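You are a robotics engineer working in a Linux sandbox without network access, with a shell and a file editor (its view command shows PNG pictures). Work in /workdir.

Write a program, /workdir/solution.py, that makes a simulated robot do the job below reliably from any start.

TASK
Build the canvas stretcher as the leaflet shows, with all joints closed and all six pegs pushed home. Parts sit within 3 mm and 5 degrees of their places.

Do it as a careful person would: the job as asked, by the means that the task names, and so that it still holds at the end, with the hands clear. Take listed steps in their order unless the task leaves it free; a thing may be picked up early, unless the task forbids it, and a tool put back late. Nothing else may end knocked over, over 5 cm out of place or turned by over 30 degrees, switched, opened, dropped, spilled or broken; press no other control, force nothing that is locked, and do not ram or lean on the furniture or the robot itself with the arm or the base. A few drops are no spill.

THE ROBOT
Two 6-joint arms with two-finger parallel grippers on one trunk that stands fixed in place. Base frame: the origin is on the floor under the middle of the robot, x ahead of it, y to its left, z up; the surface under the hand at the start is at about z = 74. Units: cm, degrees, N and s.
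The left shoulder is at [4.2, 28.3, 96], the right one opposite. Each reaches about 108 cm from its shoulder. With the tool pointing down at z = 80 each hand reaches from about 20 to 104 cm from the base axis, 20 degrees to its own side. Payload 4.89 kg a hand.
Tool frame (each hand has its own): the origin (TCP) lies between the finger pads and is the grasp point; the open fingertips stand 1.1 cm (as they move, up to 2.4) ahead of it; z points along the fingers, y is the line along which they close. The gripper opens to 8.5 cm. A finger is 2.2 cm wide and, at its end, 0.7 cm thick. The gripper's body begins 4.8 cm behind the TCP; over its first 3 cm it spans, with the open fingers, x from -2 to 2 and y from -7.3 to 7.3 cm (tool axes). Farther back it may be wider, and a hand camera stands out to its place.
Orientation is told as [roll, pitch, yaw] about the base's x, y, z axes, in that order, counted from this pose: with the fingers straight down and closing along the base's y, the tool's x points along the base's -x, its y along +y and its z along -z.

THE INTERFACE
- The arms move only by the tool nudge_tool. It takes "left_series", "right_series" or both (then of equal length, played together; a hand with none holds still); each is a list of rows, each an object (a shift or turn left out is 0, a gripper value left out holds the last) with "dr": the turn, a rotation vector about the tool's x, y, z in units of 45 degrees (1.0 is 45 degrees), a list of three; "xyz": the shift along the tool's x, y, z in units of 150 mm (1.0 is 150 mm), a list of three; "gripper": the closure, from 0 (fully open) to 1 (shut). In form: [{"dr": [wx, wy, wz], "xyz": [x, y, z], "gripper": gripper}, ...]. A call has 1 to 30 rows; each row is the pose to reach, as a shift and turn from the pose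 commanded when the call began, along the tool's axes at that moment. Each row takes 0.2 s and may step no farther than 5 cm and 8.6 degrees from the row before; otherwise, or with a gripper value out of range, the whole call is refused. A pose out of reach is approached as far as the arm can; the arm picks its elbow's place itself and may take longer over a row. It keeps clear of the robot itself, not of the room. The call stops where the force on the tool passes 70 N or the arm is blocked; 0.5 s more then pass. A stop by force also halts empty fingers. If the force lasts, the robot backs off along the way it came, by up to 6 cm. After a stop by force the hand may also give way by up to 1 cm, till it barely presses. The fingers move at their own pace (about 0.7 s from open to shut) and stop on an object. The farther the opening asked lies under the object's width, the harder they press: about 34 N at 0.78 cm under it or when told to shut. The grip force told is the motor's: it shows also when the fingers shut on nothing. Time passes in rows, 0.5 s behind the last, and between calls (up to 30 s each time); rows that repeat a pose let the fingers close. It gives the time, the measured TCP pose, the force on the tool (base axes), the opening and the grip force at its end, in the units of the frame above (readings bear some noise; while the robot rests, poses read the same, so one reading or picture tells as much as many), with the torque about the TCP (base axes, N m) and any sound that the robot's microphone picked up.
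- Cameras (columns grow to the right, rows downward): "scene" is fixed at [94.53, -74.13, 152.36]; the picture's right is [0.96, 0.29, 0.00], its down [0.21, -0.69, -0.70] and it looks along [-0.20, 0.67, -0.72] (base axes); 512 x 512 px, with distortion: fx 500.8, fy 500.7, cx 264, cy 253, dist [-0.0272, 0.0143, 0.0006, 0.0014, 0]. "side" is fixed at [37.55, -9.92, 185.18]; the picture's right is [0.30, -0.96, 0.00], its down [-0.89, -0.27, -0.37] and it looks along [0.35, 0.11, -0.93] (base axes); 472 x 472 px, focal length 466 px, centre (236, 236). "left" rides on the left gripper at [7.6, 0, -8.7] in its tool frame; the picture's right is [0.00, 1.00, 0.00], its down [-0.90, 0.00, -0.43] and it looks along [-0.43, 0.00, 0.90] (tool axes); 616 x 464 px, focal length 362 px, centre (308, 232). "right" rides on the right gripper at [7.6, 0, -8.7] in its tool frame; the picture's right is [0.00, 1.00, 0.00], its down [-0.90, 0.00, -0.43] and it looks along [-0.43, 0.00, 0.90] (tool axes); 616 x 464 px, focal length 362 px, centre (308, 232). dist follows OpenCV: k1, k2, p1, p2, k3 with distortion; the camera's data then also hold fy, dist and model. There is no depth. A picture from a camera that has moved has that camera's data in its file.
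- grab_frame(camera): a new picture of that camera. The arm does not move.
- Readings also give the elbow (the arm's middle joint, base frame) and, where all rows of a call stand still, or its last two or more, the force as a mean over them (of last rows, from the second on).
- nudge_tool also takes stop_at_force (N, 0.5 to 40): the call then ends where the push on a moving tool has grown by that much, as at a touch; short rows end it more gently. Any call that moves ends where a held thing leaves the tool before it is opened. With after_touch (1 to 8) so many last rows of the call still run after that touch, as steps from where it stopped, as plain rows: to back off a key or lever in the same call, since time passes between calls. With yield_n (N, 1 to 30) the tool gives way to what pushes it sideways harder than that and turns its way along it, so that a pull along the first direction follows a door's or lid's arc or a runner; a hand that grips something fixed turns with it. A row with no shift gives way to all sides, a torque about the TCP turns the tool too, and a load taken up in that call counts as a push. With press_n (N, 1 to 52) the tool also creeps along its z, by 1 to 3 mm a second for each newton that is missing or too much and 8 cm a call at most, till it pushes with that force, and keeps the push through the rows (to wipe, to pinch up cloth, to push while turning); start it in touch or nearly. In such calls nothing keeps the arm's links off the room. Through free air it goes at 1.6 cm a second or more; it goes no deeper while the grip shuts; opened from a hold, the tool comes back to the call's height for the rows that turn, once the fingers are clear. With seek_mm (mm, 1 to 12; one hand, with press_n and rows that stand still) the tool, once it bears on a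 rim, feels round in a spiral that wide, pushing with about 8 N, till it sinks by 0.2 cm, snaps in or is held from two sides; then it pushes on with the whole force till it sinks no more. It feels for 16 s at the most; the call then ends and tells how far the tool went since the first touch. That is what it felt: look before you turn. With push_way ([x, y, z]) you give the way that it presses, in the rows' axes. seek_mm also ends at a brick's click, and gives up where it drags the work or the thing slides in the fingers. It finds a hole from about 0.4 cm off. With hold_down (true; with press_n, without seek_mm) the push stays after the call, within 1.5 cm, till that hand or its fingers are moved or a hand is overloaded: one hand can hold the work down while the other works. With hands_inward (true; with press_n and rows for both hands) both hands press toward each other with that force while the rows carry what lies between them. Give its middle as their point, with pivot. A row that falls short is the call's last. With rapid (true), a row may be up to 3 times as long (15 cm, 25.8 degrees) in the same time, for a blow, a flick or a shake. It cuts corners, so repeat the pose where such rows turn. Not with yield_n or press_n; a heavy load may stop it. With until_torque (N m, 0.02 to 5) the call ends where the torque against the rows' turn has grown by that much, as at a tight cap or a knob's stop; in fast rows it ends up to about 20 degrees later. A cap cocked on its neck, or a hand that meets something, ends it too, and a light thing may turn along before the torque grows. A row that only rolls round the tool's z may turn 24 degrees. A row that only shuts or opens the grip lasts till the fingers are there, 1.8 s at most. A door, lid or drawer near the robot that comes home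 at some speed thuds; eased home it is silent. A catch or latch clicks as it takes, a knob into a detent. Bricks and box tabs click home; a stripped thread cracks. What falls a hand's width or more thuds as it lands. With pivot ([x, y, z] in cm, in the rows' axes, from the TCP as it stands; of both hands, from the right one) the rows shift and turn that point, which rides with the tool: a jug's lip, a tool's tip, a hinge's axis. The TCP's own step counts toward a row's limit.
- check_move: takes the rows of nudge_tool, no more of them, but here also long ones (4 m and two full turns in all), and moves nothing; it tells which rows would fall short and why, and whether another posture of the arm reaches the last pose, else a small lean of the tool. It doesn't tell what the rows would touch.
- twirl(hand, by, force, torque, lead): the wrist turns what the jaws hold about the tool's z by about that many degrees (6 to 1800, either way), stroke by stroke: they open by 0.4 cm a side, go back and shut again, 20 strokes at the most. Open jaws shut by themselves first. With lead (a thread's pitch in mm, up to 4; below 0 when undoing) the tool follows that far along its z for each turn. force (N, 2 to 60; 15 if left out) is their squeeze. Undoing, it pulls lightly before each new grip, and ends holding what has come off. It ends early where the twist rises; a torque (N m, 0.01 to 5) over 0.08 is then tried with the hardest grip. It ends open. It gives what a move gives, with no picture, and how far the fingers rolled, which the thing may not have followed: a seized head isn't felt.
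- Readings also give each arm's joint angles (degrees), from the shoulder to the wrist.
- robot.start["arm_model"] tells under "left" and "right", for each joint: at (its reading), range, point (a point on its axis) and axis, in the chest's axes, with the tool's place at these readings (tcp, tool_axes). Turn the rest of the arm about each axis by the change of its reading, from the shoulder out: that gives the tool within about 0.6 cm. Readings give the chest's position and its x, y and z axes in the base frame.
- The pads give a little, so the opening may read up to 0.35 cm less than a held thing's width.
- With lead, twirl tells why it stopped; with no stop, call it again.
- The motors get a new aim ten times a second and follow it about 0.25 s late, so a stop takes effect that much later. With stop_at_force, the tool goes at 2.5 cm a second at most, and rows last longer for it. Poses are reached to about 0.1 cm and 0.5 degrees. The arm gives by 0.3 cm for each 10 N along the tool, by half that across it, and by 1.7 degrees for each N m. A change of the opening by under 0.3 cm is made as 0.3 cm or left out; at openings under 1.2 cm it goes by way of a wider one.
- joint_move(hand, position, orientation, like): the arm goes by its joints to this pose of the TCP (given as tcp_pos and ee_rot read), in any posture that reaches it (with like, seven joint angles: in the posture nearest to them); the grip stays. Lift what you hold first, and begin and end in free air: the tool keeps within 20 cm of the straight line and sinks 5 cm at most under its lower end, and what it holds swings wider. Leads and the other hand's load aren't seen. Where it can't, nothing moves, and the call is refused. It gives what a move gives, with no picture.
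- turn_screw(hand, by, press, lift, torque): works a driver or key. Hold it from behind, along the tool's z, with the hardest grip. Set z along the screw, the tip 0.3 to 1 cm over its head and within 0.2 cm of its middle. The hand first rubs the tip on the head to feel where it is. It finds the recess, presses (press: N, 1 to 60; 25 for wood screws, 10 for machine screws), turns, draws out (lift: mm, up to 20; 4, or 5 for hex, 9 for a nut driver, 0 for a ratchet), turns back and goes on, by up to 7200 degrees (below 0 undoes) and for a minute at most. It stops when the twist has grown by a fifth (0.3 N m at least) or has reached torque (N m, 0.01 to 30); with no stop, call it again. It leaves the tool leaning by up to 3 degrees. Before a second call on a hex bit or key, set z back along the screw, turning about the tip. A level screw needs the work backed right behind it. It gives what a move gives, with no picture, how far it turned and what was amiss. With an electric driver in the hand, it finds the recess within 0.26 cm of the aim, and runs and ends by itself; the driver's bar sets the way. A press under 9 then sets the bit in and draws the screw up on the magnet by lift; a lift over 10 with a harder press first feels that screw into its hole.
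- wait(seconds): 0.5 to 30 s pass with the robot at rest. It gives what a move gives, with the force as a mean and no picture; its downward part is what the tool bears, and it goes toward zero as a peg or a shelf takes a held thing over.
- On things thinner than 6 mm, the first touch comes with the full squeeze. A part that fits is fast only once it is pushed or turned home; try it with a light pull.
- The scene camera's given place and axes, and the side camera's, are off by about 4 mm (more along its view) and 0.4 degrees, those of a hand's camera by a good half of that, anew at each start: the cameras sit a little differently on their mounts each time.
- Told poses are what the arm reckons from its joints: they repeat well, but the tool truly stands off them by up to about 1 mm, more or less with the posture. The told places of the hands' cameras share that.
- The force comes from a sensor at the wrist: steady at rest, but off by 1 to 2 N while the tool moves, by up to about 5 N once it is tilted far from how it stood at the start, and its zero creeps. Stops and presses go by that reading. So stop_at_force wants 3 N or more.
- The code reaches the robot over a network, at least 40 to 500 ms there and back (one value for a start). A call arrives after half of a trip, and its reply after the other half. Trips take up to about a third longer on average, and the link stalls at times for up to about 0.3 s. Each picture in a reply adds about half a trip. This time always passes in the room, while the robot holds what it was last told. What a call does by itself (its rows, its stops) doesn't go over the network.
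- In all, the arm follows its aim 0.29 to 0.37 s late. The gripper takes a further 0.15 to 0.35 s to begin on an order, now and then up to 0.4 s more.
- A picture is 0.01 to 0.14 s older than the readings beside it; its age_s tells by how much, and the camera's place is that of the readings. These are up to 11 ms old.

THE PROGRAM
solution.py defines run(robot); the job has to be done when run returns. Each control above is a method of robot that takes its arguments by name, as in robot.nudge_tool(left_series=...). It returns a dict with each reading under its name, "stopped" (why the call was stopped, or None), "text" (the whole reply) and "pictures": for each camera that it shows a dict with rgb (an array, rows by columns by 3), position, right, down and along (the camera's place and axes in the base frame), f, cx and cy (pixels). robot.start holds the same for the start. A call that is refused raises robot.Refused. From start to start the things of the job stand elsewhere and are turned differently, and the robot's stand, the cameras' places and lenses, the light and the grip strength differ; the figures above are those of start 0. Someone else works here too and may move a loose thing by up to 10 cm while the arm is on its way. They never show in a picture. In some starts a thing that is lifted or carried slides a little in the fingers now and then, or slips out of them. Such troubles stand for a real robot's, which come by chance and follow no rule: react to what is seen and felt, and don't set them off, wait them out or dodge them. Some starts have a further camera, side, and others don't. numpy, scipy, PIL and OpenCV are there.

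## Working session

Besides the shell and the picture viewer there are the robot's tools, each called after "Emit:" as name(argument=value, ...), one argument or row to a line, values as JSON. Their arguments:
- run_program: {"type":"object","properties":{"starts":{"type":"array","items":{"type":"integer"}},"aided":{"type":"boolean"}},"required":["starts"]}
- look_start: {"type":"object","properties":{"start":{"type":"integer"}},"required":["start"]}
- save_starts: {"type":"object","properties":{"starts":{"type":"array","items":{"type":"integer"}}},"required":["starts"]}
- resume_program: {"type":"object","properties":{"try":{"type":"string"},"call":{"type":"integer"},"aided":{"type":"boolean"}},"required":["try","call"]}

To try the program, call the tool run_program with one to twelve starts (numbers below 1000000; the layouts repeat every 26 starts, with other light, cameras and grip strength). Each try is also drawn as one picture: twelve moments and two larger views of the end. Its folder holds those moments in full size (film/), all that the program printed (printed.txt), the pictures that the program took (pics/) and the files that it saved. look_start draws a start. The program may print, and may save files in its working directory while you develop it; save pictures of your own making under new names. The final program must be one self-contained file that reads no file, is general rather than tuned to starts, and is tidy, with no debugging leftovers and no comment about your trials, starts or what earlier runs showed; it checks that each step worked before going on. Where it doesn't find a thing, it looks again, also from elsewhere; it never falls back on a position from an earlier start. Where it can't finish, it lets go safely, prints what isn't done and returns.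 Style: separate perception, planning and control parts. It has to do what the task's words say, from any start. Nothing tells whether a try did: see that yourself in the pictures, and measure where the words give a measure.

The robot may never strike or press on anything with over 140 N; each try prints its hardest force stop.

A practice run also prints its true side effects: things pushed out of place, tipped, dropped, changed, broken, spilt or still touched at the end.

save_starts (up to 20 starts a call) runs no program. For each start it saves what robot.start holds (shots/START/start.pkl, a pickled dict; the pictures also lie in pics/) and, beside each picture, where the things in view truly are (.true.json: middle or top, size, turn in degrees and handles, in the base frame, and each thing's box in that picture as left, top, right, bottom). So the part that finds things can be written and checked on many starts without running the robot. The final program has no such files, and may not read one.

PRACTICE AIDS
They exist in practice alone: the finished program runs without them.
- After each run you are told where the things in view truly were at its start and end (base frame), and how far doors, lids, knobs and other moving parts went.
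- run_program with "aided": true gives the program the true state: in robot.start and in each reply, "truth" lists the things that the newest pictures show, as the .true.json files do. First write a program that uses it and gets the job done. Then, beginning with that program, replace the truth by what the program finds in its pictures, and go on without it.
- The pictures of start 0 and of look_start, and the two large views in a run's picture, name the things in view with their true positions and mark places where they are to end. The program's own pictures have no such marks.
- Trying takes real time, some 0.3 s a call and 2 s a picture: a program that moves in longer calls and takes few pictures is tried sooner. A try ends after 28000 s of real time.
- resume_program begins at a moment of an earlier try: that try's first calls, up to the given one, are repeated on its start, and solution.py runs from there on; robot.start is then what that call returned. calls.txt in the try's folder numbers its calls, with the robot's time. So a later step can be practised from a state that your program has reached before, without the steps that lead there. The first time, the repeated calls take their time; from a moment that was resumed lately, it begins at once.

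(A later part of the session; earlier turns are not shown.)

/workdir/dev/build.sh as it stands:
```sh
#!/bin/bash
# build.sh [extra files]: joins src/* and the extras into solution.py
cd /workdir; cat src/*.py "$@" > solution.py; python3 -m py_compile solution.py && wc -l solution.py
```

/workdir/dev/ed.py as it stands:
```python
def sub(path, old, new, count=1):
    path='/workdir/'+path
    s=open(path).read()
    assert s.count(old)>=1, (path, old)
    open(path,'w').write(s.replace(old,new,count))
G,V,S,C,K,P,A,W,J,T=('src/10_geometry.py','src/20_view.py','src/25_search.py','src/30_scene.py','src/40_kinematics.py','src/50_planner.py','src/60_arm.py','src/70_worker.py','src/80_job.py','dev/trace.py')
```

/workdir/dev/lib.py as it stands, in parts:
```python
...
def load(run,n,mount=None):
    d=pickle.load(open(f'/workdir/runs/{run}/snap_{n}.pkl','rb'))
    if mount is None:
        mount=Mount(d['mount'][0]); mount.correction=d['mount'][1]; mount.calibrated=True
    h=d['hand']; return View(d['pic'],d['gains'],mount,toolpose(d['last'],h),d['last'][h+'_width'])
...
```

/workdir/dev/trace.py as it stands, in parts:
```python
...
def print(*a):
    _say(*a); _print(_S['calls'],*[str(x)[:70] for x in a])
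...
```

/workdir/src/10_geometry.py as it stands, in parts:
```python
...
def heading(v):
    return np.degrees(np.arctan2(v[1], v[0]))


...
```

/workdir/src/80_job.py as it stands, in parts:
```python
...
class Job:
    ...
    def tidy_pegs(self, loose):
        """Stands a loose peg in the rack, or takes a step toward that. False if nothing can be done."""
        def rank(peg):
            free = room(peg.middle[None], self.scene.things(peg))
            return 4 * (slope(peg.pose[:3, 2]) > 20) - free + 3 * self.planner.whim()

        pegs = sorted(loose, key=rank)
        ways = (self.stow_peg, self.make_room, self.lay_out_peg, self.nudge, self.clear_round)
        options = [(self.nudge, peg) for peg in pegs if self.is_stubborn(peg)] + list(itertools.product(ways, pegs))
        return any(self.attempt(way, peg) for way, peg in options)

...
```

```bash
cd /workdir; cat dev/dry.py; grep -n "nudge" /tmp/dry_49.txt | head -50; sed -n 1,60p /tmp/dry_49.txt | cut -c1-200
```

```text
"""Dry run of the planning: python dry.py [-v] [-s slips] seeds..."""
from lib import *
import time, traceback, lib
VERB='-v' in sys.argv
class FakeRobot:
    Refused=RuntimeError
    def __init__(s,n): s.start=data.start(n%26)
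def world(n):
    T=data.things(n%26); b=[t for t in T if 'board' in t['name']]
    yaw=-45 if n%26==10 else 0
    import json
    c=BOARDS.get(n%26) or (b[0]['centre'] if b else (79,-1))
    rack=Thing(RACK,flat_pose(c[0],c[1],RACK_Z,yaw)@flat_pose(0,-37,0)); sc=Scene(rack)
    for t in T:
        c=np.array(t['centre'])
        if 'bar' in t['name']:
            p=flat_pose(*c,t['yaw']+90*('long' in t['name']))
            if t['tilt']>5:
                p=max((p@make_pose(axes=turn((1,0,0),k*t['tilt'])) for k in (-1,1)),key=lambda q:q[:3,2]@((c-sc.board.middle)*(1,0,0)))
            sc.bars.append(Thing(LONG if 'long' in t['name'] else SHORT,p))
        elif 'peg' in t['name']:
            ax=UP if t['tilt']<20 else -UP if t['tilt']>160 else level(RNG.uniform(0,360))
            sc.pegs.append(Thing(PEG,peg_pose(c+0.8*ax,ax)))
    return sc
BOARDS={4:(84,-1),10:tuple(np.array([32.53,-79.22])+37*level(45)[:2])}
LOG=[]; ST={}
def say(*a):
    LOG.append(' '.join(map(str,a)))
    if VERB: print(LOG[-1],flush=True)
def warn(*a):
    m=' '.join(map(str,a))
    if not ST['warn'] or ST['warn'][-1][:30]!=m[:30]: ST['warn'].append(m); say('  WARN',m)
Arm.pose=property(lambda s:s.__dict__.get('_pose') if '_pose' in s.__dict__ else make_pose(s._reading("tcp_pos"),Rotation.from_euler("xyz",s._reading("ee_rot"),degrees=True).as_matrix()@TOOL_DOWN))
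Arm.opening=property(lambda s:s.__dict__.get('_open',8.5))
class FV:
    def __init__(s,arm): s.tool=arm.pose; s.pose=arm.pose@arm.mount.told
Arm.view=lambda s,p=None:FV(s)
def drop(w,arm):
    th=w.load.thing; sc=w.scene; at=arm.pose@w.held
    for k in range(400):
        if th.shape is PEG:
            xy=at[:3,3]*(1,1,0)+RNG.normal(0,2.0,3)*(1,1,0); ax=-UP if RNG.random()<0.15 else level(RNG.uniform(0,360))
            if sc.on_site(xy)[0]<-17.5: continue
            fl=top_at(xy,[sc.board]+sc.solids()); p=peg_pose(xy+(fl+(0.6 if ax[2] else 0.7))*UP,ax)
            pts=carry(p,np.r_[PEG_HEAD_RINGS[::3],PEG_SHANK_RINGS[::6]])
            if room(pts,sc.things(th)+[sc.board])<-0.01: continue
        else:
            p=flat_pose(*(at[:2,3]+RNG.normal(0,0.5+k/100,2)),BAR_Z,heading(at[:3,0])+RNG.normal(0,5))
            if room(carry(p,body_points(th.shape)),sc.things(th))<0 or abs(sc.on_site(p[:3,3])[0])>15: continue
        th.pose=p; arm._open=0; say('  SLIP',th.shape.name,th.middle.round(1),p[:3,2].round(1)); raise Trouble('slip')
def play(s,poses,opening=None,**o):
    w=ST['w']; ST['calls']+=1; ST['time']+=0.2*len(poses)+0.7
    for a,b in zip([s.aim]+poses,poses):
        d=difference(a,b)
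        if d[0]>5 or d[1]>8.6: warn('STEP',d)
    if opening is not None:
        s._open=max(opening,ST.get('width',0) if len(poses)==5 and difference(poses[0],poses[-1])[0]==0 else 0)
    for i,p in enumerate(poses):
        if s.reach.spare(p)<-1.2 or abs(s.reach.roll(p))>175: warn('REACH',s.name,p[:3,3].round(1),round(s.reach.spare(p),1),round(s.reach.roll(p)),ST['step'])
        s._pose=p
        if w.scene and w.scene.bars and (i%3==0 or i==len(poses)-1) and p[2,3]<92 and ST['step'] not in ('nudge','press_peg'):
            pts=carry(p,hand_points(round(s.opening,1))); pts=pts[pts[:,2]<81]
            skip=[ST.get('target')]+(w.scene.bars if ST['step'] in ('seat_first',) else [])
            if room(pts,w.scene.things(*skip),0.5)<0: warn('HAND HITS',ST['step'],p[:3,3].round(1))
            if w.load and ST['step'] in ('park','bring','lay_out_peg','clear_round'):
                if room(carry(p@w.held,body_points(w.load.thing.shape)),w.scene.things(w.load.thing),0.5)<-0.1: warn('LOAD HITS',ST['step'],p[:3,3].round(1))
        if w.load and ST['slip'] and (p@w.held)[2,3]>78.5 and RNG.random()<0.15 and ST['step'] in ('park','bring','lay_out_peg','set_peg'):
            ST['slip']=False; s.aim=p; drop(w,s)
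    s.aim=poses[-1]; return False
Arm._play=play
Arm.press=lambda s,f,w=0:s.pose
def set_up(w):
    sc=world(ST['n']); arms=sorted(w.station.arms.values(),key=lambda a:np.linalg.norm(a.reach.base-sc.rack.middle))
    w.builder,w.helper=arms; w.scene=sc; w.planner=Planner(sc)
    for a in arms: a.mount.calibrated=a is w.builder or ST['n']%26!=10
    for p in calibration_poses(w.builder,sc.rack.middle): w.travel(w.builder,p,opening=OPEN)
Worker.set_up=set_up
def survey(w):
    if ST.pop('nudged',None) is not None: pass
    for arm,pose in w.planner.survey_poses(w.builder,w.helper): w.travel(arm,pose,opening=OPEN)
Worker.survey=survey
Worker.expect=lambda *a:None
Worker.refit_together=lambda *a:None
Scene.in_sight=lambda *a:True
_feel=Arm.feel
Arm.feel=lambda s,g,f,*a:_feel(s,g,f,*a) or ST['step']=='press_peg'
Scene.fit_flat=lambda s,t,*a:(laid_flat(t),1,100)
Scene.fit_bar=lambda s,t,v:(t,1,100)
lib.match_pegs=lambda point,v,s,pegs:(1,[p for p in ST['w'].scene.pegs if p not in pegs])
lib.fit_peg=lambda p,*a:(p,1,100)
lib.fit_held_peg=lambda p,v:p
_take=Worker.take
def take(w,t):
    ST['width']=t.grasp.width; ST['target']=t.thing; ST['slip']=RNG.random()<ST['rate']
    say('    take',t.arm.name,t.thing.shape.name,t.thing.middle.round(1),'->',t.goal[:3,3].round(1),f'cost {t.grasp.cost:.1f} lean {slope(-t.grasp.tool[:3,2]):.0f} w {t.grasp.width}')
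    _take(w,t); ST['width']=0
Worker.take=take
_rel=Worker.release
def rel(w):
    th=w.load.thing; _rel(w)
    if th.shape is PEG and 110<slope(th.pose[:3,2])<170:
        ax=unit(th.pose[:3,2]*(1,1,0)); th.pose=peg_pose(th.head*(1,1,0)+(BOARD_Z+0.7)*UP-0.3*ax,ax)
    if ST['step']=='join_second':
        st=Progress(w.scene); th.pose=shifted(th.pose,-st.second_holes()[1,1]*st.frame[:3,1])
Worker.release=rel
_stroke=Planner.stroke
def stroke(s,arm,peg,*a):
    r=_stroke(s,arm,peg,*a)
    if r and peg.shape is not PEG: peg.pose=laid_flat(Thing(peg.shape,shifted(peg.pose,r.way))).pose
    elif r: peg.pose=shifted(peg.pose,unit(r.way)*1.6); peg.pose=shifted(peg.pose,(top_at(peg.head,[s.scene.board]+s.scene.solids())-carry(peg.pose,PEG_HEAD_RINGS)[:,2].min())*UP)
    return r
Planner.stroke=stroke
def wrap_step(name):
    f=getattr(Job,name)
    def g(s,*a,**k):
        old=ST['step']; ST['step']=name; c=ST['calls']
        say(' >',name,*[x.middle.round(1) for x in a if isinstance(x,Thing)][:1])
        try: return f(s,*a,**k)
        finally:
            ST['step']=old
            if ST['calls']>c: ST['count'][name]=ST['count'].get(name,0)+1
    setattr(Job,name,g)
for _n in ('park','bring','make_room','lay_out_peg','nudge','clear_round','set_peg','seat_first','join_short','join_second','press_peg'): wrap_step(_n)
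_print=print
def one(n,rate):
    global RNG
    RNG=np.random.default_rng(n); LOG.clear(); ST.clear(); ST.update(n=n,warn=[],calls=0,time=0,step='',rate=rate,slip=False,count={})
    job=Job(FakeRobot(n)); ST['w']=job.worker; t0=time.time(); tr=[]
    def pr(*a,**k):
        if str(a[0]).startswith('Looking'):
            tr.append(a[0][15:]); LOG.append(a[0])
            if sys.exc_info()[0] is not Trouble: _print(traceback.format_exc())
        if VERB: _print(*a,**k)
    lib.print=pr
    try: job.run(); res='OK'
    except FAULTS as e: res='FAIL '+job.left_to_do()
    job.worker.withdraw()
    from collections import Counter
    odd={k:v for k,v in ST['count'].items() if k in ('make_room','lay_out_peg','nudge','clear_round','park')}
    print(n,res,f"cpu {time.time()-t0:.0f}",odd,dict(Counter(tr)),ST['warn'][:3],flush=True)
    open(f'/tmp/dry_{n}.txt','w').write('\n'.join(LOG)+'\n'); pickle.dump([(t.shape.name,t.pose) for t in job.scene.things()],open(f'/tmp/dry_{n}.pkl','wb'))
if __name__=='__main__':
    a=[x for x in sys.argv[1:] if x!='-v']; rate=0
    if a[0]=='-s': rate=float(a[1]); a=a[2:]
    for n in a: one(int(n),rate)
22: > nudge [ 83.  -27.5  75.6]
26: > nudge [ 81.4 -27.5  75.6]
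30: > nudge [ 83.  -27.5  75.6]
34: > nudge [ 84.6 -27.5  75.6]
38: > nudge [ 83.  -27.5  75.6]
42: > nudge [ 84.6 -27.5  75.6]
46: > nudge [ 86.2 -27.5  75.6]
50: > nudge [ 87.8 -27.5  75.6]
54: > nudge [ 86.2 -27.5  75.6]
58: > nudge [ 87.8 -27.5  75.6]
62: > nudge [ 89.4 -27.5  75.6]
66: > nudge [ 87.8 -27.5  75.6]
70: > nudge [ 86.2 -27.5  75.6]
74: > nudge [ 87.8 -27.5  75.6]
78: > nudge [ 89.4 -27.5  75.6]
82: > nudge [ 87.8 -27.5  75.6]
86: > nudge [ 86.2 -27.5  75.6]
90: > nudge [ 87.8 -27.5  75.6]
94: > nudge [ 89.4 -27.5  75.6]
98: > nudge [ 87.8 -27.5  75.6]
102: > nudge [ 86.2 -27.5  75.6]
106: > nudge [ 84.6 -27.5  75.6]
110: > nudge [ 83.  -27.5  75.6]
114: > nudge [ 84.6 -27.5  75.6]
118: > nudge [ 83.  -27.5  75.6]
122: > nudge [ 84.6 -27.5  75.6]
126: > nudge [ 83.  -27.5  75.6]
130: > nudge [ 81.4 -27.5  75.6]
134: > nudge [ 79.8 -27.5  75.6]
138: > nudge [ 81.4 -27.5  75.6]
142: > nudge [ 83.  -27.5  75.6]
146: > nudge [ 84.6 -27.5  75.6]
150: > nudge [ 83.  -27.5  75.6]
154: > nudge [ 84.6 -27.5  75.6]
158: > nudge [ 83.  -27.5  75.6]
162: > nudge [ 84.6 -27.5  75.6]
166: > nudge [ 86.2 -27.5  75.6]
170: > nudge [ 84.6 -27.5  75.6]
174: > nudge [ 86.2 -27.5  75.6]
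178: > nudge [ 84.6 -27.5  75.6]
182: > nudge [ 86.2 -27.5  75.6]
186: > nudge [ 84.6 -27.5  75.6]
190: > nudge [ 86.2 -27.5  75.6]
 > set_peg [ 62.1 -18.8  75.4]
    take right peg [ 62.1 -18.8  75.4] -> [ 73.  -35.5  75.3] cost 0.0 lean 0 w 1.4
 > set_peg [ 73.7 -11.   76.3]
    take right peg [ 73.7 -11.   76.3] -> [ 79.  -35.5  75.3] cost 0.0 lean 0 w 1.4
 > set_peg [ 78.9 -19.4  76.3]
    take right peg [ 78.9 -19.4  76.3] -> [ 85.  -35.5  75.3] cost 0.2 lean 0 w 1.4
 > set_peg [87.9 -9.8 76.3]
    take right peg [87.9 -9.8 76.3] -> [ 85.  -40.5  75.3] cost 0.0 lean 0 w 1.4
 > set_peg [ 87.9 -29.1  76.3]
    take right peg [ 87.9 -29.1  76.3] -> [ 79.  -40.5  75.3] cost 0.6 lean 0 w 1.4
 > set_peg [ 81.7 -28.9  76.3]
    take right peg [ 81.7 -28.9  76.3] -> [ 73.  -40.5  75.3] cost 0.6 lean 0 w 1.4
  SLIP peg [ 81.3 -29.   75.6] [ 0.6 -0.8  0. ]
Looking again: slip
 > set_peg [ 81.3 -29.   75.6]
    take right peg [ 81.3 -29.   75.6] -> [ 73.  -40.5  75.9] cost 3.8 lean 50 w 1.4
  SLIP peg [ 83.  -27.5  75.6] [-1.  -0.1  0. ]
Looking again: slip
 > set_peg [ 83.  -27.5  75.6]
 > make_room [ 83.  -27.5  75.6]
 > lay_out_peg [ 83.  -27.5  75.6]
 > nudge [ 83.  -27.5  75.6]
 > set_peg [ 81.4 -27.5  75.6]
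 > make_room [ 81.4 -27.5  75.6]
 > lay_out_peg [ 81.4 -27.5  75.6]
 > nudge [ 81.4 -27.5  75.6]
 > set_peg [ 83.  -27.5  75.6]
 > make_room [ 83.  -27.5  75.6]
 > lay_out_peg [ 83.  -27.5  75.6]
 > nudge [ 83.  -27.5  75.6]
 > set_peg [ 84.6 -27.5  75.6]
 > make_room [ 84.6 -27.5  75.6]
 > lay_out_peg [ 84.6 -27.5  75.6]
 > nudge [ 84.6 -27.5  75.6]
 > set_peg [ 83.  -27.5  75.6]
 > make_room [ 83.  -27.5  75.6]
 > lay_out_peg [ 83.  -27.5  75.6]
 > nudge [ 83.  -27.5  75.6]
 > set_peg [ 84.6 -27.5  75.6]
 > make_room [ 84.6 -27.5  75.6]
 > lay_out_peg [ 84.6 -27.5  75.6]
 > nudge [ 84.6 -27.5  75.6]
 > set_peg [ 86.2 -27.5  75.6]
 > make_room [ 86.2 -27.5  75.6]
 > lay_out_peg [ 86.2 -27.5  75.6]
 > nudge [ 86.2 -27.5  75.6]
 > set_peg [ 87.8 -27.5  75.6]
 > make_room [ 87.8 -27.5  75.6]
 > lay_out_peg [ 87.8 -27.5  75.6]
 > nudge [ 87.8 -27.5  75.6]
 > set_peg [ 86.2 -27.5  75.6]
 > make_room [ 86.2 -27.5  75.6]
 > lay_out_peg [ 86.2 -27.5  75.6]
 > nudge [ 86.2 -27.5  75.6]
 > set_peg [ 87.8 -27.5  75.6]
 > make_room [ 87.8 -27.5  75.6]
 > lay_out_peg [ 87.8 -27.5  75.6]
 > nudge [ 87.8 -27.5  75.6]
 > set_peg [ 89.4 -27.5  75.6]
 > make_room [ 89.4 -27.5  75.6]
```

```bash
cd /workdir/dev; cat lib.py | head -30; cat > /tmp/q.py <<'E'
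from lib import *
import pickle
th=pickle.load(open('/tmp/dry_49.pkl','rb'))
for n,p in th: print(n,p[:3,3].round(1),round(heading(p[:3,0])),p[:3,2].round(1))
E
PYTHONPATH=.:$PYTHONPATH python /tmp/q.py
```

```text
import glob,sys,pickle
sys.path.insert(0,'/workdir/dev')
exec(''.join(open(f).read() for f in sorted(glob.glob('/workdir/src/*.py'))))
np.set_printoptions(precision=3,suppress=True,linewidth=200)
import base as _b, data
def toolpose(st,h): return make_pose(st[h+'_tcp_pos'],_b.rot(*st[h+'_ee_rot']))
def draw(view,things,others=(),scale=2,reach=0.1):
    im=np.clip(view.rgb,0,255).astype(np.uint8); im[view.open==0]=im[view.open==0]//2+np.array([0,40,0],np.uint8)
    im=cv2.resize(im,None,fx=scale,fy=scale,interpolation=cv2.INTER_CUBIC)
    for t in things:
        o=[x for x in list(things)+list(others) if x is not t]
        sets=[peg_outline(view,t,o)] if t.shape is PEG else [box_outline(view,t,o),hole_outline(view,t,o)]
        for _,px,_ in sets:
            for p in px: cv2.circle(im,tuple(np.round(((p+0.5)*scale-0.5)*16).astype(int).tolist()),16,(255,0,255),-1,cv2.LINE_AA,4)
    return im
def show(ims,cols=2,name='a'):
    ims=list(ims)
    while len(ims)%cols: ims.append(ims[0]*0)
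    cv2.imwrite(f'/workdir/view/{name}.png',np.vstack([np.hstack(ims[i:i+cols]) for i in range(0,len(ims),cols)])[:,:,::-1])
def load(run,n,mount=None):
    d=pickle.load(open(f'/workdir/runs/{run}/snap_{n}.pkl','rb'))
    if mount is None:
        mount=Mount(d['mount'][0]); mount.correction=d['mount'][1]; mount.calibrated=True
    h=d['hand']; return View(d['pic'],d['gains'],mount,toolpose(d['last'],h),d['last'][h+'_width'])
def fmt(t):
    p=t.pose; return f"[{p[0,3]:.3f} {p[1,3]:.3f} {p[2,3]:.3f} yaw {heading(p[:3,0]):.2f} pitch {np.degrees(np.arcsin(p[2,0])):.2f} roll {np.degrees(np.arcsin(p[2,1])):.2f}]"
def resid(v,t,others=()):
    pts,nr,fd,w,n=match_edges(v,t,list(others),0.2)
    W=carry(t.pose,pts); r=np.sum((fd-v.project(W))*nr,1)*v.depth(W)/362
    g={}
peg rack [ 79.  -38.   76.6] 0 [0. 0. 1.]
long bar [ 79.  -25.   75.8] 0 [0. 0. 1.]
long bar [81.   4.1 75.8] -8 [0. 0. 1.]
short bar [65.2 31.9 75.8] 70 [0. 0. 1.]
short bar [79.1 23.8 75.8] 80 [0. 0. 1.]
short bar [90.8 37.5 75.8] -98 [0. 0. 1.]
peg [ 73.  -35.5  75. ] 0 [0. 0. 1.]
peg [ 79.  -35.5  75. ] 0 [0. 0. 1.]
peg [ 85.  -35.5  75. ] 0 [0. 0. 1.]
peg [ 89.2 -27.3  75.6] -82 [-1.  -0.1  0. ]
peg [ 79.  -40.5  75. ] 0 [0. 0. 1.]
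peg [ 85.  -40.5  75. ] 0 [0. 0. 1.]
```

```bash
cd /workdir/dev; grep -l "WARN" /tmp/dry_*.txt | head -40; grep -h -B4 "WARN LOAD" /tmp/dry_*.txt | cut -c1-160 | head -90
```

```text
/tmp/dry_38.txt
/tmp/dry_50.txt
/tmp/dry_57.txt
/tmp/dry_62.txt
/tmp/dry_64.txt
/tmp/dry_67.txt
/tmp/dry_70.txt
/tmp/dry_76.txt
 > bring [78.5 15.4 75.8]
 > park [78.5 15.4 75.8]
 > clear_round [78.5 15.4 75.8]
    take right long bar [81.   9.5 75.8] -> [90.  11.5 75.8] cost 8.7 lean 30 w 3.4
  WARN LOAD HITS clear_round [81.   2.3 78.9]
--
  SLIP short bar [78.9  6.5 75.8] [0. 0. 1.]
Looking again: slip
 > bring [78.9  6.5 75.8]
    take right short bar [78.9  6.5 75.8] -> [ 79.  -21.8  75.8] cost 2.4 lean 0 w 3.4
  WARN LOAD HITS bring [79.1 11.  78.7]
  SLIP short bar [78.2  6.9 75.8] [0. 0. 1.]
Looking again: slip
 > bring [78.2  6.9 75.8]
    take right short bar [78.2  6.9 75.8] -> [ 79.  -21.8  75.8] cost 3.1 lean 0 w 3.4
  WARN LOAD HITS bring [78.5  9.9 78.7]
--
  SLIP short bar [78.5  5.  75.8] [0. 0. 1.]
Looking again: slip
 > bring [78.5  5.  75.8]
    take right short bar [78.5  5.  75.8] -> [ 85.6 -16.8  75.8] cost 3.3 lean 0 w 3.4
  WARN LOAD HITS bring [76.1  8.8 78.7]
--
  SLIP short bar [ 68.2 -48.2  75.8] [0. 0. 1.]
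Looking again: slip
 > bring [ 68.2 -48.2  75.8]
    take right short bar [ 68.2 -48.2  75.8] -> [ 52.2 -68.9  75.8] cost 1.7 lean 0 w 3.4
  WARN LOAD HITS bring [ 69.2 -47.1  78.7]
--
  SLIP short bar [78.5 -7.9 75.8] [0. 0. 1.]
Looking again: slip
 > bring [78.5 -7.9 75.8]
    take right short bar [78.5 -7.9 75.8] -> [ 84.  -21.8  75.8] cost 1.5 lean 0 w 3.4
  WARN LOAD HITS bring [78.7 -9.4 78.7]
--
Looking again: slip
 > seat_first
 > bring [ 83.3 -39.8  75.8]
    take right long bar [ 83.3 -39.8  75.8] -> [ 72.4 -33.8  75.8] cost 7.3 lean 0 w 3.4
  WARN LOAD HITS bring [ 79.3 -35.4  78.7]
--
 > park [91.8 -7.6 75.8]
 > nudge [91.8 -7.6 75.8]
 > park [84.9 -9.1 75.8]
    take right long bar [84.9 -9.1 75.8] -> [76.  11.5 75.8] cost 2.3 lean 0 w 3.4
  WARN LOAD HITS park [ 85.2 -10.5  78.7]
--
 > bring [66.7 12.4 75.8]
 > park [66.7 12.4 75.8]
 > clear_round [66.7 12.4 75.8]
    take right long bar [73.   7.5 75.8] -> [85.   9.5 75.8] cost 3.0 lean 0 w 3.4
  WARN LOAD HITS clear_round [77.2  3.3 78.7]
```

```bash
cd /workdir/dev; cat > /tmp/e.py <<'E'
from ed import *
sub(J,"self.lay_out_peg, self.nudge, self.clear_round)","self.lay_out_peg, self.clear_round, self.nudge)")
E
PYTHONPATH=.:$PYTHONPATH python /tmp/e.py; sed -i 's/if room(carry(p,body_points(th.shape)),sc.things(th))<0 or/if room(carry(p,body_points(th.shape)),sc.things(th))<0.02 or/' dry.py; python dry.py -s 0.3 49 34; cd ..; dev/build.sh dev/trace.py; cat dev/lg.sh; free -m; df -h /workdir | tail -1
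```

```text
49 OK cpu 12 {'clear_round': 1, 'lay_out_peg': 1} {'slip': 7} []
34 OK cpu 14 {'nudge': 8, 'lay_out_peg': 2} {'slip': 7} []
2449 solution.py
#!/bin/bash
# lg.sh RUN from to : compact log between call numbers
awk -v a=${2:-0} -v b=${3:-99999} '{ if ($1 ~ /^[0-9]+$/) n=$1; if (n>=a && n<=b) print }' /workdir/runs/$1/log.txt | grep -v -E '^ {10}(peg rack|long bar|short bar)|> recover $|> survey $' | cut -c1-${W:-190}
               total        used        free      shared  buff/cache   available
Mem:            3984         357        3443          13         424        3627
Swap:              0           0           0
/dev/vda        252G  5.6G   76G   7% /
```

Emit:
run_program(
  starts=[105,107,109,110,111,112,117,120,121],
)

```text
start 105: the program ran to its end; ended at 1610 s after 782 calls; force stops 0; side effects: none; picture: runs/025_start105/film.png
truly, at the start (base frame, cm): long stretcher bar middle [79.0, -25.0, 75.8], turned -90.0 degrees; short stretcher bar middle [66.1, 31.4, 75.8], turned -80.0 degrees; short stretcher bar middle [81.1, 36.0, 75.8], turned -92.0 degrees; short stretcher bar middle [93.7, 31.5, 75.8], turned -88.0 degrees; stretcher peg middle [64.4, -18.5, 76.3], turned 163.0 degrees; stretcher peg middle [63.2, -38.5, 76.3], turned 129.0 degrees; stretcher peg middle [68.0, -34.4, 76.3], turned 81.0 degrees; stretcher peg middle [66.6, -41.3, 76.3], turned 88.0 degrees; stretcher peg middle [75.5, -28.8, 76.3], turned 99.0 degrees; stretcher peg middle [86.7, -31.2, 76.3], turned 21.0 degrees; long stretcher bar middle [71.6, -3.5, 75.8], turned 8.0 degrees; stretcher work board middle [79.0, -1.0, 75.3], turned -90.0 degrees
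truly, at the end (base frame, cm): long stretcher bar middle [78.9, -31.8, 75.8], turned -90.0 degrees; short stretcher bar middle [78.9, -21.5, 75.8], turned -90.0 degrees; short stretcher bar middle [65.6, -21.5, 75.8], turned -90.0 degrees; short stretcher bar middle [92.2, -21.5, 75.8], turned 90.0 degrees; stretcher peg middle [65.6, -31.8, 76.5], turned 113.0 degrees; stretcher peg middle [78.9, -31.8, 76.5], turned 121.0 degrees; stretcher peg middle [65.7, -11.2, 76.5], turned 124.0 degrees; stretcher peg middle [79.0, -11.2, 76.5], turned 135.0 degrees; stretcher peg middle [92.3, -11.2, 76.5], turned 90.0 degrees; stretcher peg middle [92.2, -31.8, 76.5], turned 14.0 degrees; long stretcher bar middle [79.0, -11.2, 75.8], turned -90.0 degrees
205 Looking again: the fingers met something on their way to a long bar
437 Looking again: the right hand lost what it held
759 The stretcher is built: all joints are closed and all six pegs are hom
real time 1433

start 107: the program ran to its end; ended at 1518 s after 827 calls; force stops 0; side effects: none; picture: runs/025_start107/film.png
truly, at the start (base frame, cm): long stretcher bar middle [78.4, -7.7, 75.8], turned 54.0 degrees; short stretcher bar middle [69.0, 29.0, 75.8], turned -90.0 degrees; short stretcher bar middle [79.0, 29.0, 75.8], turned -90.0 degrees; short stretcher bar middle [86.8, 33.0, 75.8], turned 98.0 degrees; stretcher peg middle [80.0, -44.2, 76.3], turned 90.0 degrees; stretcher peg middle [63.7, -33.8, 76.3], turned -133.0 degrees; stretcher peg middle [93.2, -21.6, 76.3], turned 134.0 degrees; stretcher peg middle [92.1, -29.7, 76.3], turned -178.0 degrees; stretcher peg middle [69.8, -34.5, 76.3], turned 58.0 degrees; stretcher peg middle [82.8, -22.2, 76.3], turned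 -95.0 degrees; long stretcher bar middle [79.0, 10.0, 75.8], turned -90.0 degrees
truly, at the end (base frame, cm): long stretcher bar middle [79.3, -31.8, 75.8], turned 90.0 degrees; short stretcher bar middle [79.3, -21.5, 75.8], turned -90.0 degrees; short stretcher bar middle [92.6, -21.4, 75.8], turned -90.0 degrees; short stretcher bar middle [66.0, -21.5, 75.8], turned 90.0 degrees; stretcher peg middle [79.3, -11.1, 76.5], turned 105.0 degrees; stretcher peg middle [66.0, -11.1, 76.5], turned -106.0 degrees; stretcher peg middle [92.6, -11.1, 76.5], turned -165.0 degrees; stretcher peg middle [92.6, -31.7, 76.5], turned -180.0 degrees; stretcher peg middle [66.0, -31.8, 76.5], turned 62.0 degrees; stretcher peg middle [79.3, -31.8, 76.5], turned -104.0 degrees; long stretcher bar middle [79.3, -11.1, 75.8], turned -90.0 degrees
378 Looking again: the fingers met something on their way to a short bar
693 Looking again: a peg is not seen where it should be
719 Looking again: a peg is not seen where it should be
745 Looking again: a peg is not seen where it should be
804 The stretcher is built: all joints are closed and all six pegs are hom
real time 1417

start 109: the program ran to its end; ended at 1300 s after 698 calls; force stops 0; side effects: none; picture: runs/025_start109/film.png
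truly, at the start (base frame, cm): long stretcher bar middle [79.0, -30.0, 75.8], turned -90.0 degrees; short stretcher bar middle [69.0, 24.0, 75.8], turned -90.0 degrees; short stretcher bar middle [78.1, 21.7, 75.8], turned -69.0 degrees; short stretcher bar middle [94.2, 34.4, 75.8], turned -64.0 degrees; stretcher peg middle [67.9, -25.1, 76.3], turned -89.0 degrees; stretcher peg middle [95.6, -36.4, 75.4], turned -16.0 degrees; stretcher peg middle [92.8, -11.5, 76.3], turned 15.0 degrees; stretcher peg middle [91.1, -26.2, 76.3], turned -162.0 degrees; stretcher peg middle [81.2, -51.0, 75.4], turned -33.0 degrees; stretcher peg middle [69.5, -46.2, 76.3], turned 117.0 degrees; long stretcher bar middle [73.4, -7.8, 75.8], turned 110.0 degrees; stretcher work board middle [79.0, -6.0, 75.3], turned -90.0 degrees
truly, at the end (base frame, cm): long stretcher bar middle [78.9, -36.8, 75.8], turned -90.0 degrees; short stretcher bar middle [78.8, -26.5, 75.8], turned -90.0 degrees; short stretcher bar middle [92.1, -26.5, 75.8], turned -90.0 degrees; short stretcher bar middle [65.5, -26.5, 75.8], turned -90.0 degrees; stretcher peg middle [65.6, -36.8, 76.5], turned -105.0 degrees; stretcher peg middle [92.1, -16.2, 76.5], turned -3.0 degrees; stretcher peg middle [92.2, -36.8, 76.5], turned 1.0 degrees; stretcher peg middle [79.0, -36.8, 76.5], turned -165.0 degrees; stretcher peg middle [78.8, -16.2, 76.5], turned 0.0 degrees; stretcher peg middle [65.5, -16.2, 76.5], turned 150.0 degrees; long stretcher bar middle [78.8, -16.2, 75.8], turned 90.0 degrees
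675 The stretcher is built: all joints are closed and all six pegs are hom
real time 1202

start 110: the program ran to its end; ended at 1384 s after 724 calls; force stops 0; side effects: none; picture: runs/025_start110/film.png
truly, at the start (base frame, cm): long stretcher bar middle [86.7, -17.1, 75.8], turned -1.0 degrees; short stretcher bar middle [71.9, 29.5, 75.8], turned 83.0 degrees; short stretcher bar middle [80.1, 34.7, 75.8], turned 90.0 degrees; short stretcher bar middle [94.7, 23.1, 75.8], turned -90.0 degrees; stretcher peg middle [92.7, -37.7, 76.3], turned -160.0 degrees; stretcher peg middle [79.5, -6.6, 76.3], turned 144.0 degrees; stretcher peg middle [72.7, -15.3, 76.3], turned 104.0 degrees; stretcher peg middle [67.7, -18.7, 76.3], turned -12.0 degrees; stretcher peg middle [80.0, -10.7, 76.3], turned 113.0 degrees; stretcher peg middle [72.2, -28.1, 76.3], turned -96.0 degrees; long stretcher bar middle [73.9, 8.9, 75.8], turned -103.0 degrees; stretcher work board middle [79.0, -1.0, 75.3], turned -90.0 degrees
truly, at the end (base frame, cm): long stretcher bar middle [79.1, -31.8, 75.8], turned 90.0 degrees; short stretcher bar middle [79.1, -21.5, 75.8], turned 90.0 degrees; short stretcher bar middle [65.8, -21.5, 75.8], turned 90.0 degrees; short stretcher bar middle [92.4, -21.5, 75.8], turned -90.0 degrees; stretcher peg middle [92.4, -11.2, 76.5], turned -150.0 degrees; stretcher peg middle [79.1, -31.8, 76.5], turned 126.0 degrees; stretcher peg middle [65.8, -11.2, 76.5], turned 120.0 degrees; stretcher peg middle [79.1, -11.2, 76.5], turned 1.0 degrees; stretcher peg middle [92.4, -31.8, 76.5], turned 106.0 degrees; stretcher peg middle [65.8, -31.8, 76.5], turned -113.0 degrees; long stretcher bar middle [79.1, -11.2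, 75.8], turned -90.0 degrees
701 The stretcher is built: all joints are closed and all six pegs are hom
real time 1280

start 111: the program ran to its end; ended at 1465 s after 734 calls; force stops 0; side effects: none; picture: runs/025_start111/film.png
truly, at the start (base frame, cm): long stretcher bar middle [79.0, -30.0, 75.8], turned -90.0 degrees; short stretcher bar middle [64.4, 20.8, 75.8], turned -102.0 degrees; short stretcher bar middle [79.9, 27.7, 75.8], turned -90.0 degrees; short stretcher bar middle [90.1, 31.4, 75.8], turned 65.0 degrees; stretcher peg middle [90.9, -33.7, 76.3], turned 79.0 degrees; stretcher peg middle [77.6, -13.4, 76.3], turned -71.0 degrees; stretcher peg middle [81.1, -15.8, 76.3], turned -150.0 degrees; stretcher peg middle [93.2, -49.3, 76.3], turned -121.0 degrees; stretcher peg middle [64.0, -24.6, 76.3], turned -60.0 degrees; stretcher peg middle [73.1, -19.5, 76.3], turned -129.0 degrees; long stretcher bar middle [74.3, 2.7, 75.8], turned 78.0 degrees; stretcher work board middle [79.0, -6.0, 75.3], turned -90.0 degrees
truly, at the end (base frame, cm): long stretcher bar middle [79.1, -36.8, 75.8], turned -90.0 degrees; short stretcher bar middle [92.4, -26.5, 75.8], turned -90.0 degrees; short stretcher bar middle [79.1, -26.5, 75.8], turned -90.0 degrees; short stretcher bar middle [65.8, -26.5, 75.8], turned 90.0 degrees; stretcher peg middle [79.0, -16.2, 76.5], turned 88.0 degrees; stretcher peg middle [79.1, -36.7, 76.5], turned -91.0 degrees; stretcher peg middle [92.4, -36.7, 76.5], turned -165.0 degrees; stretcher peg middle [92.3, -16.1, 76.5], turned -105.0 degrees; stretcher peg middle [65.7, -16.2, 76.5], turned -45.0 degrees; stretcher peg middle [65.8, -36.8, 76.5], turned -152.0 degrees; long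 stretcher bar middle [79.0, -16.1, 75.8], turned 90.0 degrees
314 Looking again: the grip on a short bar failed
711 The stretcher is built: all joints are closed and all six pegs are hom
real time 1326

start 112: the program ran to its end; ended at 2357 s after 1198 calls; force stops 0; side effects: stretcher peg on the floor; picture: runs/025_start112/film.png
truly, at the start (base frame, cm): long stretcher bar middle [73.2, -12.8, 75.8], turned 50.0 degrees; short stretcher bar middle [67.2, 27.0, 75.8], turned -119.0 degrees; short stretcher bar middle [79.0, 29.0, 75.8], turned -90.0 degrees; short stretcher bar middle [88.5, 37.9, 75.8], turned -99.0 degrees; stretcher peg middle [91.8, -31.6, 76.3], turned 38.0 degrees; stretcher peg middle [92.4, -10.0, 76.3], turned 124.0 degrees; stretcher peg middle [94.8, -14.2, 76.3], turned -64.0 degrees; stretcher peg middle [63.9, -29.9, 76.3], turned -15.0 degrees; stretcher peg middle [95.9, -26.7, 75.4], turned -73.0 degrees; stretcher peg middle [77.3, -28.9, 76.3], turned 126.0 degrees; long stretcher bar middle [79.0, 10.0, 75.8], turned -90.0 degrees; stretcher work board middle [79.0, -1.0, 75.3], turned -90.0 degrees
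truly, at the end (base frame, cm): long stretcher bar middle [79.2, -31.8, 75.8], turned 90.0 degrees; short stretcher bar middle [79.2, -21.5, 75.8], turned -90.0 degrees; short stretcher bar middle [92.5, -21.5, 75.8], turned -90.0 degrees; short stretcher bar middle [65.9, -21.4, 75.8], turned 90.0 degrees; stretcher peg middle [92.5, -31.8, 76.5], turned 34.0 degrees; stretcher peg middle [79.2, -31.8, 76.5], turned 105.0 degrees; stretcher peg middle [65.9, -31.8, 76.5], turned -95.0 degrees; stretcher peg middle [65.9, -11.1, 76.5], turned 0.0 degrees; stretcher peg middle [79.2, -11.1, 76.5], turned -60.0 degrees; stretcher peg middle [76.4, -132.2, 0.6], turned 155.0 degrees; long stretcher bar middle [79.2, -11.1, 75.8], turned -90.0 degrees
208 Looking again: things are not where they were
907 Looking again: no peg can be brought to the next hole
931 Looking again: no peg can be brought to the next hole
955 Looking again: no peg can be brought to the next hole
979 Looking again: no peg can be brought to the next hole
1003 Looking again: no peg can be brought to the next hole
1027 Looking again: no peg can be brought to the next hole
1051 Looking again: no peg can be brought to the next hole
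1075 Looking again: no peg can be brought to the next hole
1099 Looking again: no peg can be brought to the next hole
1123 Looking again: no peg can be brought to the next hole
1147 Looking again: no peg can be brought to the next hole
1171 Looking again: no peg can be brought to the next hole
1173 Stopped: the work makes no headway. Not done: 1 pegs to push home.
real time 1998

start 117: the program ran to its end; ended at 1689 s after 726 calls; force stops 0; side effects: none; picture: runs/025_start117/film.png
truly, at the start (base frame, cm): long stretcher bar middle [85.9, -16.1, 75.8], turned 9.0 degrees; short stretcher bar middle [66.3, 32.5, 75.8], turned 100.0 degrees; short stretcher bar middle [79.3, 30.3, 75.8], turned -85.0 degrees; short stretcher bar middle [94.0, 29.0, 75.8], turned -55.0 degrees; stretcher peg middle [67.3, -40.8, 76.3], turned -143.0 degrees; stretcher peg middle [74.4, -26.1, 76.3], turned -110.0 degrees; stretcher peg middle [79.3, -21.3, 76.3], turned -69.0 degrees; stretcher peg middle [65.6, -14.1, 76.3], turned -67.0 degrees; stretcher peg middle [80.1, -34.5, 76.3], turned -10.0 degrees; stretcher peg middle [68.5, -17.1, 76.3], turned 144.0 degrees; long stretcher bar middle [79.0, 5.0, 75.8], turned -90.0 degrees; stretcher work board middle [79.0, -6.0, 75.3], turned -90.0 degrees
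truly, at the end (base frame, cm): long stretcher bar middle [79.1, -36.9, 75.8], turned 90.0 degrees; short stretcher bar middle [65.7, -26.6, 75.8], turned 90.0 degrees; short stretcher bar middle [79.0, -26.5, 75.8], turned 90.0 degrees; short stretcher bar middle [92.3, -26.4, 75.8], turned -90.0 degrees; stretcher peg middle [92.3, -16.1, 76.5], turned -135.0 degrees; stretcher peg middle [79.0, -16.2, 76.5], turned -89.0 degrees; stretcher peg middle [92.4, -36.8, 76.5], turned -76.0 degrees; stretcher peg middle [65.6, -16.3, 76.5], turned -60.0 degrees; stretcher peg middle [79.1, -36.8, 76.5], turned -8.0 degrees; stretcher peg middle [65.8, -36.9, 76.5], turned 136.0 degrees; long stretcher bar middle [79.0, -16.2, 75.8], turned -90.0 degrees
703 The stretcher is built: all joints are closed and all six pegs are hom
real time 1466

start 120: the program ran to its end; ended at 1813 s after 888 calls; force stops 0; side effects: none; picture: runs/025_start120/film.png
truly, at the start (base frame, cm): long stretcher bar middle [79.0, -25.0, 75.8], turned -90.0 degrees; short stretcher bar middle [69.0, 29.0, 75.8], turned -90.0 degrees; short stretcher bar middle [78.3, 35.2, 75.8], turned 95.0 degrees; short stretcher bar middle [86.9, 26.3, 75.8], turned 104.0 degrees; stretcher peg middle [64.0, -40.4, 76.3], turned 167.0 degrees; stretcher peg middle [64.3, -43.8, 76.3], turned 34.0 degrees; stretcher peg middle [91.3, -8.5, 76.3], turned 64.0 degrees; stretcher peg middle [65.3, -34.9, 76.3], turned 27.0 degrees; stretcher peg middle [78.4, -14.9, 76.3], turned 86.0 degrees; stretcher peg middle [92.4, -43.4, 76.3], turned -139.0 degrees; long stretcher bar middle [78.3, 3.0, 75.8], turned 116.0 degrees
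truly, at the end (base frame, cm): long stretcher bar middle [79.3, -31.7, 75.8], turned -90.0 degrees; short stretcher bar middle [79.2, -21.4, 75.8], turned -90.0 degrees; short stretcher bar middle [65.9, -21.5, 75.8], turned 90.0 degrees; short stretcher bar middle [92.5, -21.4, 75.8], turned 90.0 degrees; stretcher peg middle [79.1, -11.1, 76.5], turned -156.0 degrees; stretcher peg middle [65.8, -11.1, 76.5], turned 58.0 degrees; stretcher peg middle [92.6, -31.7, 76.5], turned 45.0 degrees; stretcher peg middle [66.0, -31.8, 76.5], turned 15.0 degrees; stretcher peg middle [79.3, -31.7, 76.5], turned 60.0 degrees; stretcher peg middle [92.4, -11.0, 76.5], turned -123.0 degrees; long stretcher bar middle [79.1, -11.1, 75.8], turned 90.0 degrees
282 Looking again: the right hand lost what it held
331 Looking again: the grip on a short bar failed
492 Looking again: the left hand lost what it held
584 Looking again: the right hand lost what it held
865 The stretcher is built: all joints are closed and all six pegs are hom
real time 1640

start 121: the program ran to its end; ended at 1351 s after 724 calls; force stops 0; side effects: none; picture: runs/025_start121/film.png
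truly, at the start (base frame, cm): long stretcher bar middle [79.2, -2.5, 75.8], turned 67.0 degrees; short stretcher bar middle [73.1, 31.1, 75.8], turned -89.0 degrees; short stretcher bar middle [80.9, 30.2, 75.8], turned 86.0 degrees; short stretcher bar middle [93.1, 36.6, 75.8], turned -104.0 degrees; stretcher peg middle [79.2, -15.6, 76.3], turned 55.0 degrees; stretcher peg middle [72.1, -21.4, 76.3], turned 80.0 degrees; stretcher peg middle [62.1, -12.5, 75.4], turned 82.0 degrees; stretcher peg middle [85.8, -17.2, 76.3], turned 29.0 degrees; stretcher peg middle [94.8, -37.4, 76.3], turned 6.0 degrees; stretcher peg middle [91.7, -26.1, 76.3], turned -60.0 degrees; long stretcher bar middle [79.0, 10.0, 75.8], turned -90.0 degrees; stretcher work board middle [79.0, -1.0, 75.3], turned -90.0 degrees
truly, at the end (base frame, cm): long stretcher bar middle [79.3, -31.8, 75.8], turned 90.0 degrees; short stretcher bar middle [79.2, -21.5, 75.8], turned -90.0 degrees; short stretcher bar middle [92.5, -21.5, 75.8], turned 90.0 degrees; short stretcher bar middle [65.9, -21.5, 75.8], turned 90.0 degrees; stretcher peg middle [79.3, -31.8, 76.5], turned 34.0 degrees; stretcher peg middle [65.8, -11.2, 76.5], turned 90.0 degrees; stretcher peg middle [79.1, -11.2, 76.5], turned 77.0 degrees; stretcher peg middle [66.0, -31.8, 76.5], turned 17.0 degrees; stretcher peg middle [92.5, -11.2, 76.5], turned 15.0 degrees; stretcher peg middle [92.6, -31.9, 76.5], turned -61.0 degrees; long stretcher bar middle [79.2, -11.2, 75.8], turned -90.0 degrees
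370 Looking again: a short bar is not seen where it should be
701 The stretcher is built: all joints are closed and all six pegs are hom
real time 1255
```

```bash
cd /workdir; W=220 dev/lg.sh 025_start112 0 330
```

```text
   0 > set_up 
  19   < calibrate #9 right True [-0.004 -0.281 -0.165  0.196  0.151  0.32 ] [79.01 -38.00 76.60 yaw -0.10]
  58   < calibrate #27 left True [ 0.054 -0.03   0.23  -0.12   0.039 -0.051] [79.06 10.01 75.80 yaw -0.05]
  58 < survey #27 
          [ 92.5 -10.   76.3]/0 [ 77.3 -28.9  76.3]/0 [ 91.8 -31.6  76.3]/0 [ 94.8 -14.2  76.3]/0 [ 95.9 -26.7  75.4]/0 [ 63.8 -29.9  76.3]/0
  58 > set_peg peg rack
  63   < inspect #29 right peg [[ 92.41 -10.02  76.3 ] axis [-0.  0.  1.]] 
  67   < take #29 right w 1.41 open 3.0 cost 1.2 at [92.25 -9.85 79.36] yaw -45 lean 12 F [0.2 0.1 0.7]
  70   held peg #30 tip moved [-0.004  0.002  0.008] axis [ 0.013  0.    -0.003]
  78 > set_peg peg rack
  82   < inspect #32 right peg [[ 77.31 -28.9   76.3 ] axis [-0.  0.  1.]] 
  90   < take #32 right w 1.41 open 3.0 cost 0.1 at [ 77.32 -28.91  79.15] yaw -135 lean 0 F [0.2 0.6 0.5]
  93   held peg #33 tip moved [ 0.007 -0.016  0.005] axis [ 0.017 -0.     0.   ]
 101 > set_peg peg rack
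 106   < inspect #35 right peg [[ 91.79 -31.58  76.3 ] axis [ 0. -0.  1.]] 
 118   < take #35 right w 1.41 open 3.0 cost 0.0 at [ 91.82 -31.58  79.13] yaw -225 lean 0 F [ 0.2  0.5 -0.1]
 121   held peg #36 tip moved [-0.024 -0.006  0.004] axis [ 0.017 -0.     0.   ]
 129 > set_peg peg rack
 133   < inspect #38 right peg [[ 94.81 -14.18  76.3 ] axis [ 0. -0.  1.]] 
 145   < take #38 right w 1.41 open 3.0 cost 1.3 at [ 94.77 -14.42  79.34] yaw 75 lean 12 F [0.7 0.4 0.7]
 148   held peg #39 tip moved [-0.032 -0.002  0.014] axis [ 0.015  0.    -0.003]
 156 > set_peg peg rack
 160   < inspect #41 right peg [[ 95.88 -26.67  75.41] axis [-0.03 -0.03  1.  ]] 
 168   < take #41 right w 1.37 open 3.0 cost 0.0 at [ 95.84 -26.77  78.34] yaw -15 lean 2 F [ 0.3  0.3 -0.4]
 171   held peg #42 tip moved [ 0.088 -0.018  0.007] axis [ 0.021 -0.     0.   ]
 179 > set_peg peg rack[ 73.009 -40.503  76.6  ]
 183   < inspect #44 right peg [[ 63.92 -29.91  76.3 ] axis [-0.  0.  1.]] 
 195   < take #44 right w 1.37 open 3.0 cost 0.0 at [ 63.93 -29.95  79.2 ] yaw -105 lean 0 F [-0.1  0.2  0.3]
 198   held peg #45 tip moved [ 0.064 -0.018  0.005] axis [ 0.015 -0.     0.   ]
 206 > seat_first [73.22 -12.76 75.80 yaw -40.29][72.36 -31.75 75.80 yaw -0.05]
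 206   > bring long bar[73.22 -12.76 75.80 yaw 139.71]
 208 Looking again: things are not where they were
 208 > recover w 8.51 
 232 < survey #56 
          [ 85.  -35.5  76.4]/0 [ 85.  -40.6  76.4]/0 [ 79.  -40.6  76.4]/0 [ 73.  -35.5  76.4]/0 [ 72.9 -40.5  76.4]/0
 232 > seat_first [73.21 -12.78 75.80 yaw -40.26][72.36 -31.73 75.80 yaw -0.11]
 232   > bring long bar[73.21 -12.78 75.80 yaw 139.74]
 234     < inspect #57 right long bar [73.21 -12.79 75.80 yaw 139.73] 
 246     < take #57 right w 3.4 open 5.4 cost 1.9 at [ 70.94 -10.83  77.51] yaw -40 lean 0 F [-0.1  0.4  1.1]
 251     < put_down #57 [72.37 -28.73 75.80 yaw 179.89]
 251 > seat_first [72.40 -28.71 75.80 yaw 0.20][72.36 -31.73 75.80 yaw -0.11]
 254   < inspect #58 right long bar [72.40 -28.72 75.80 yaw -179.92] 
 267   < take #59 right w 3.4 open 5.4 cost 2.8 at [ 68.43 -28.82  77.46] yaw -0 lean 0 F [-0.9  0.2  2.6]
 268   · right {'stop_at_force': 10}  dF [ 1.2  0.3 -2.4] miss [-0.094  0.064 -0.   ] w 3.4 
 273   < review #60 A [-6.77 1.78 75.80 yaw -0.01] rack [79.00 -38.00 76.60 yaw -0.16] gaps {}
 273 > bring short bar[79.05 29.01 75.80 yaw 89.90]
 275   < inspect #61 right short bar [79.01 29.03 75.80 yaw 89.92] 
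 287   < take #61 right w 3.4 open 5.4 cost 4.6 at [79.04 23.36 77.72] yaw 90 lean 30 F [ 0.7  0.4 -0.6]
 292   < put_down #61 [85.59 -16.79 75.80 yaw 89.83]
 292 > join_short 1
 303   < take #62 right w 3.4 open 5.4 cost 1.0 at [ 85.62 -23.21  77.48] yaw -270 lean 0 F [0.8 0.7 0.6]
 306   < line_up #64 [ 0.007 -0.028  0.     0.     0.     0.138]
 313 < join_short #65 A [-6.78 1.77 75.80 yaw -0.11] rack [79.00 -38.00 76.60 yaw -0.16] gaps {1: -0.014}
 313 > seat_first [72.24 -31.71 75.80 yaw -0.27][79.02 -31.77 75.80 yaw -0.16]
 315   < inspect #66 right long bar [72.25 -31.73 75.80 yaw -0.26] 
 321   < take #67 right w 3.4 open 5.4 cost 5.1 at [ 60.71 -31.64  77.47] yaw -0 lean 0 F [ 0.  -0.1  0.7]
```

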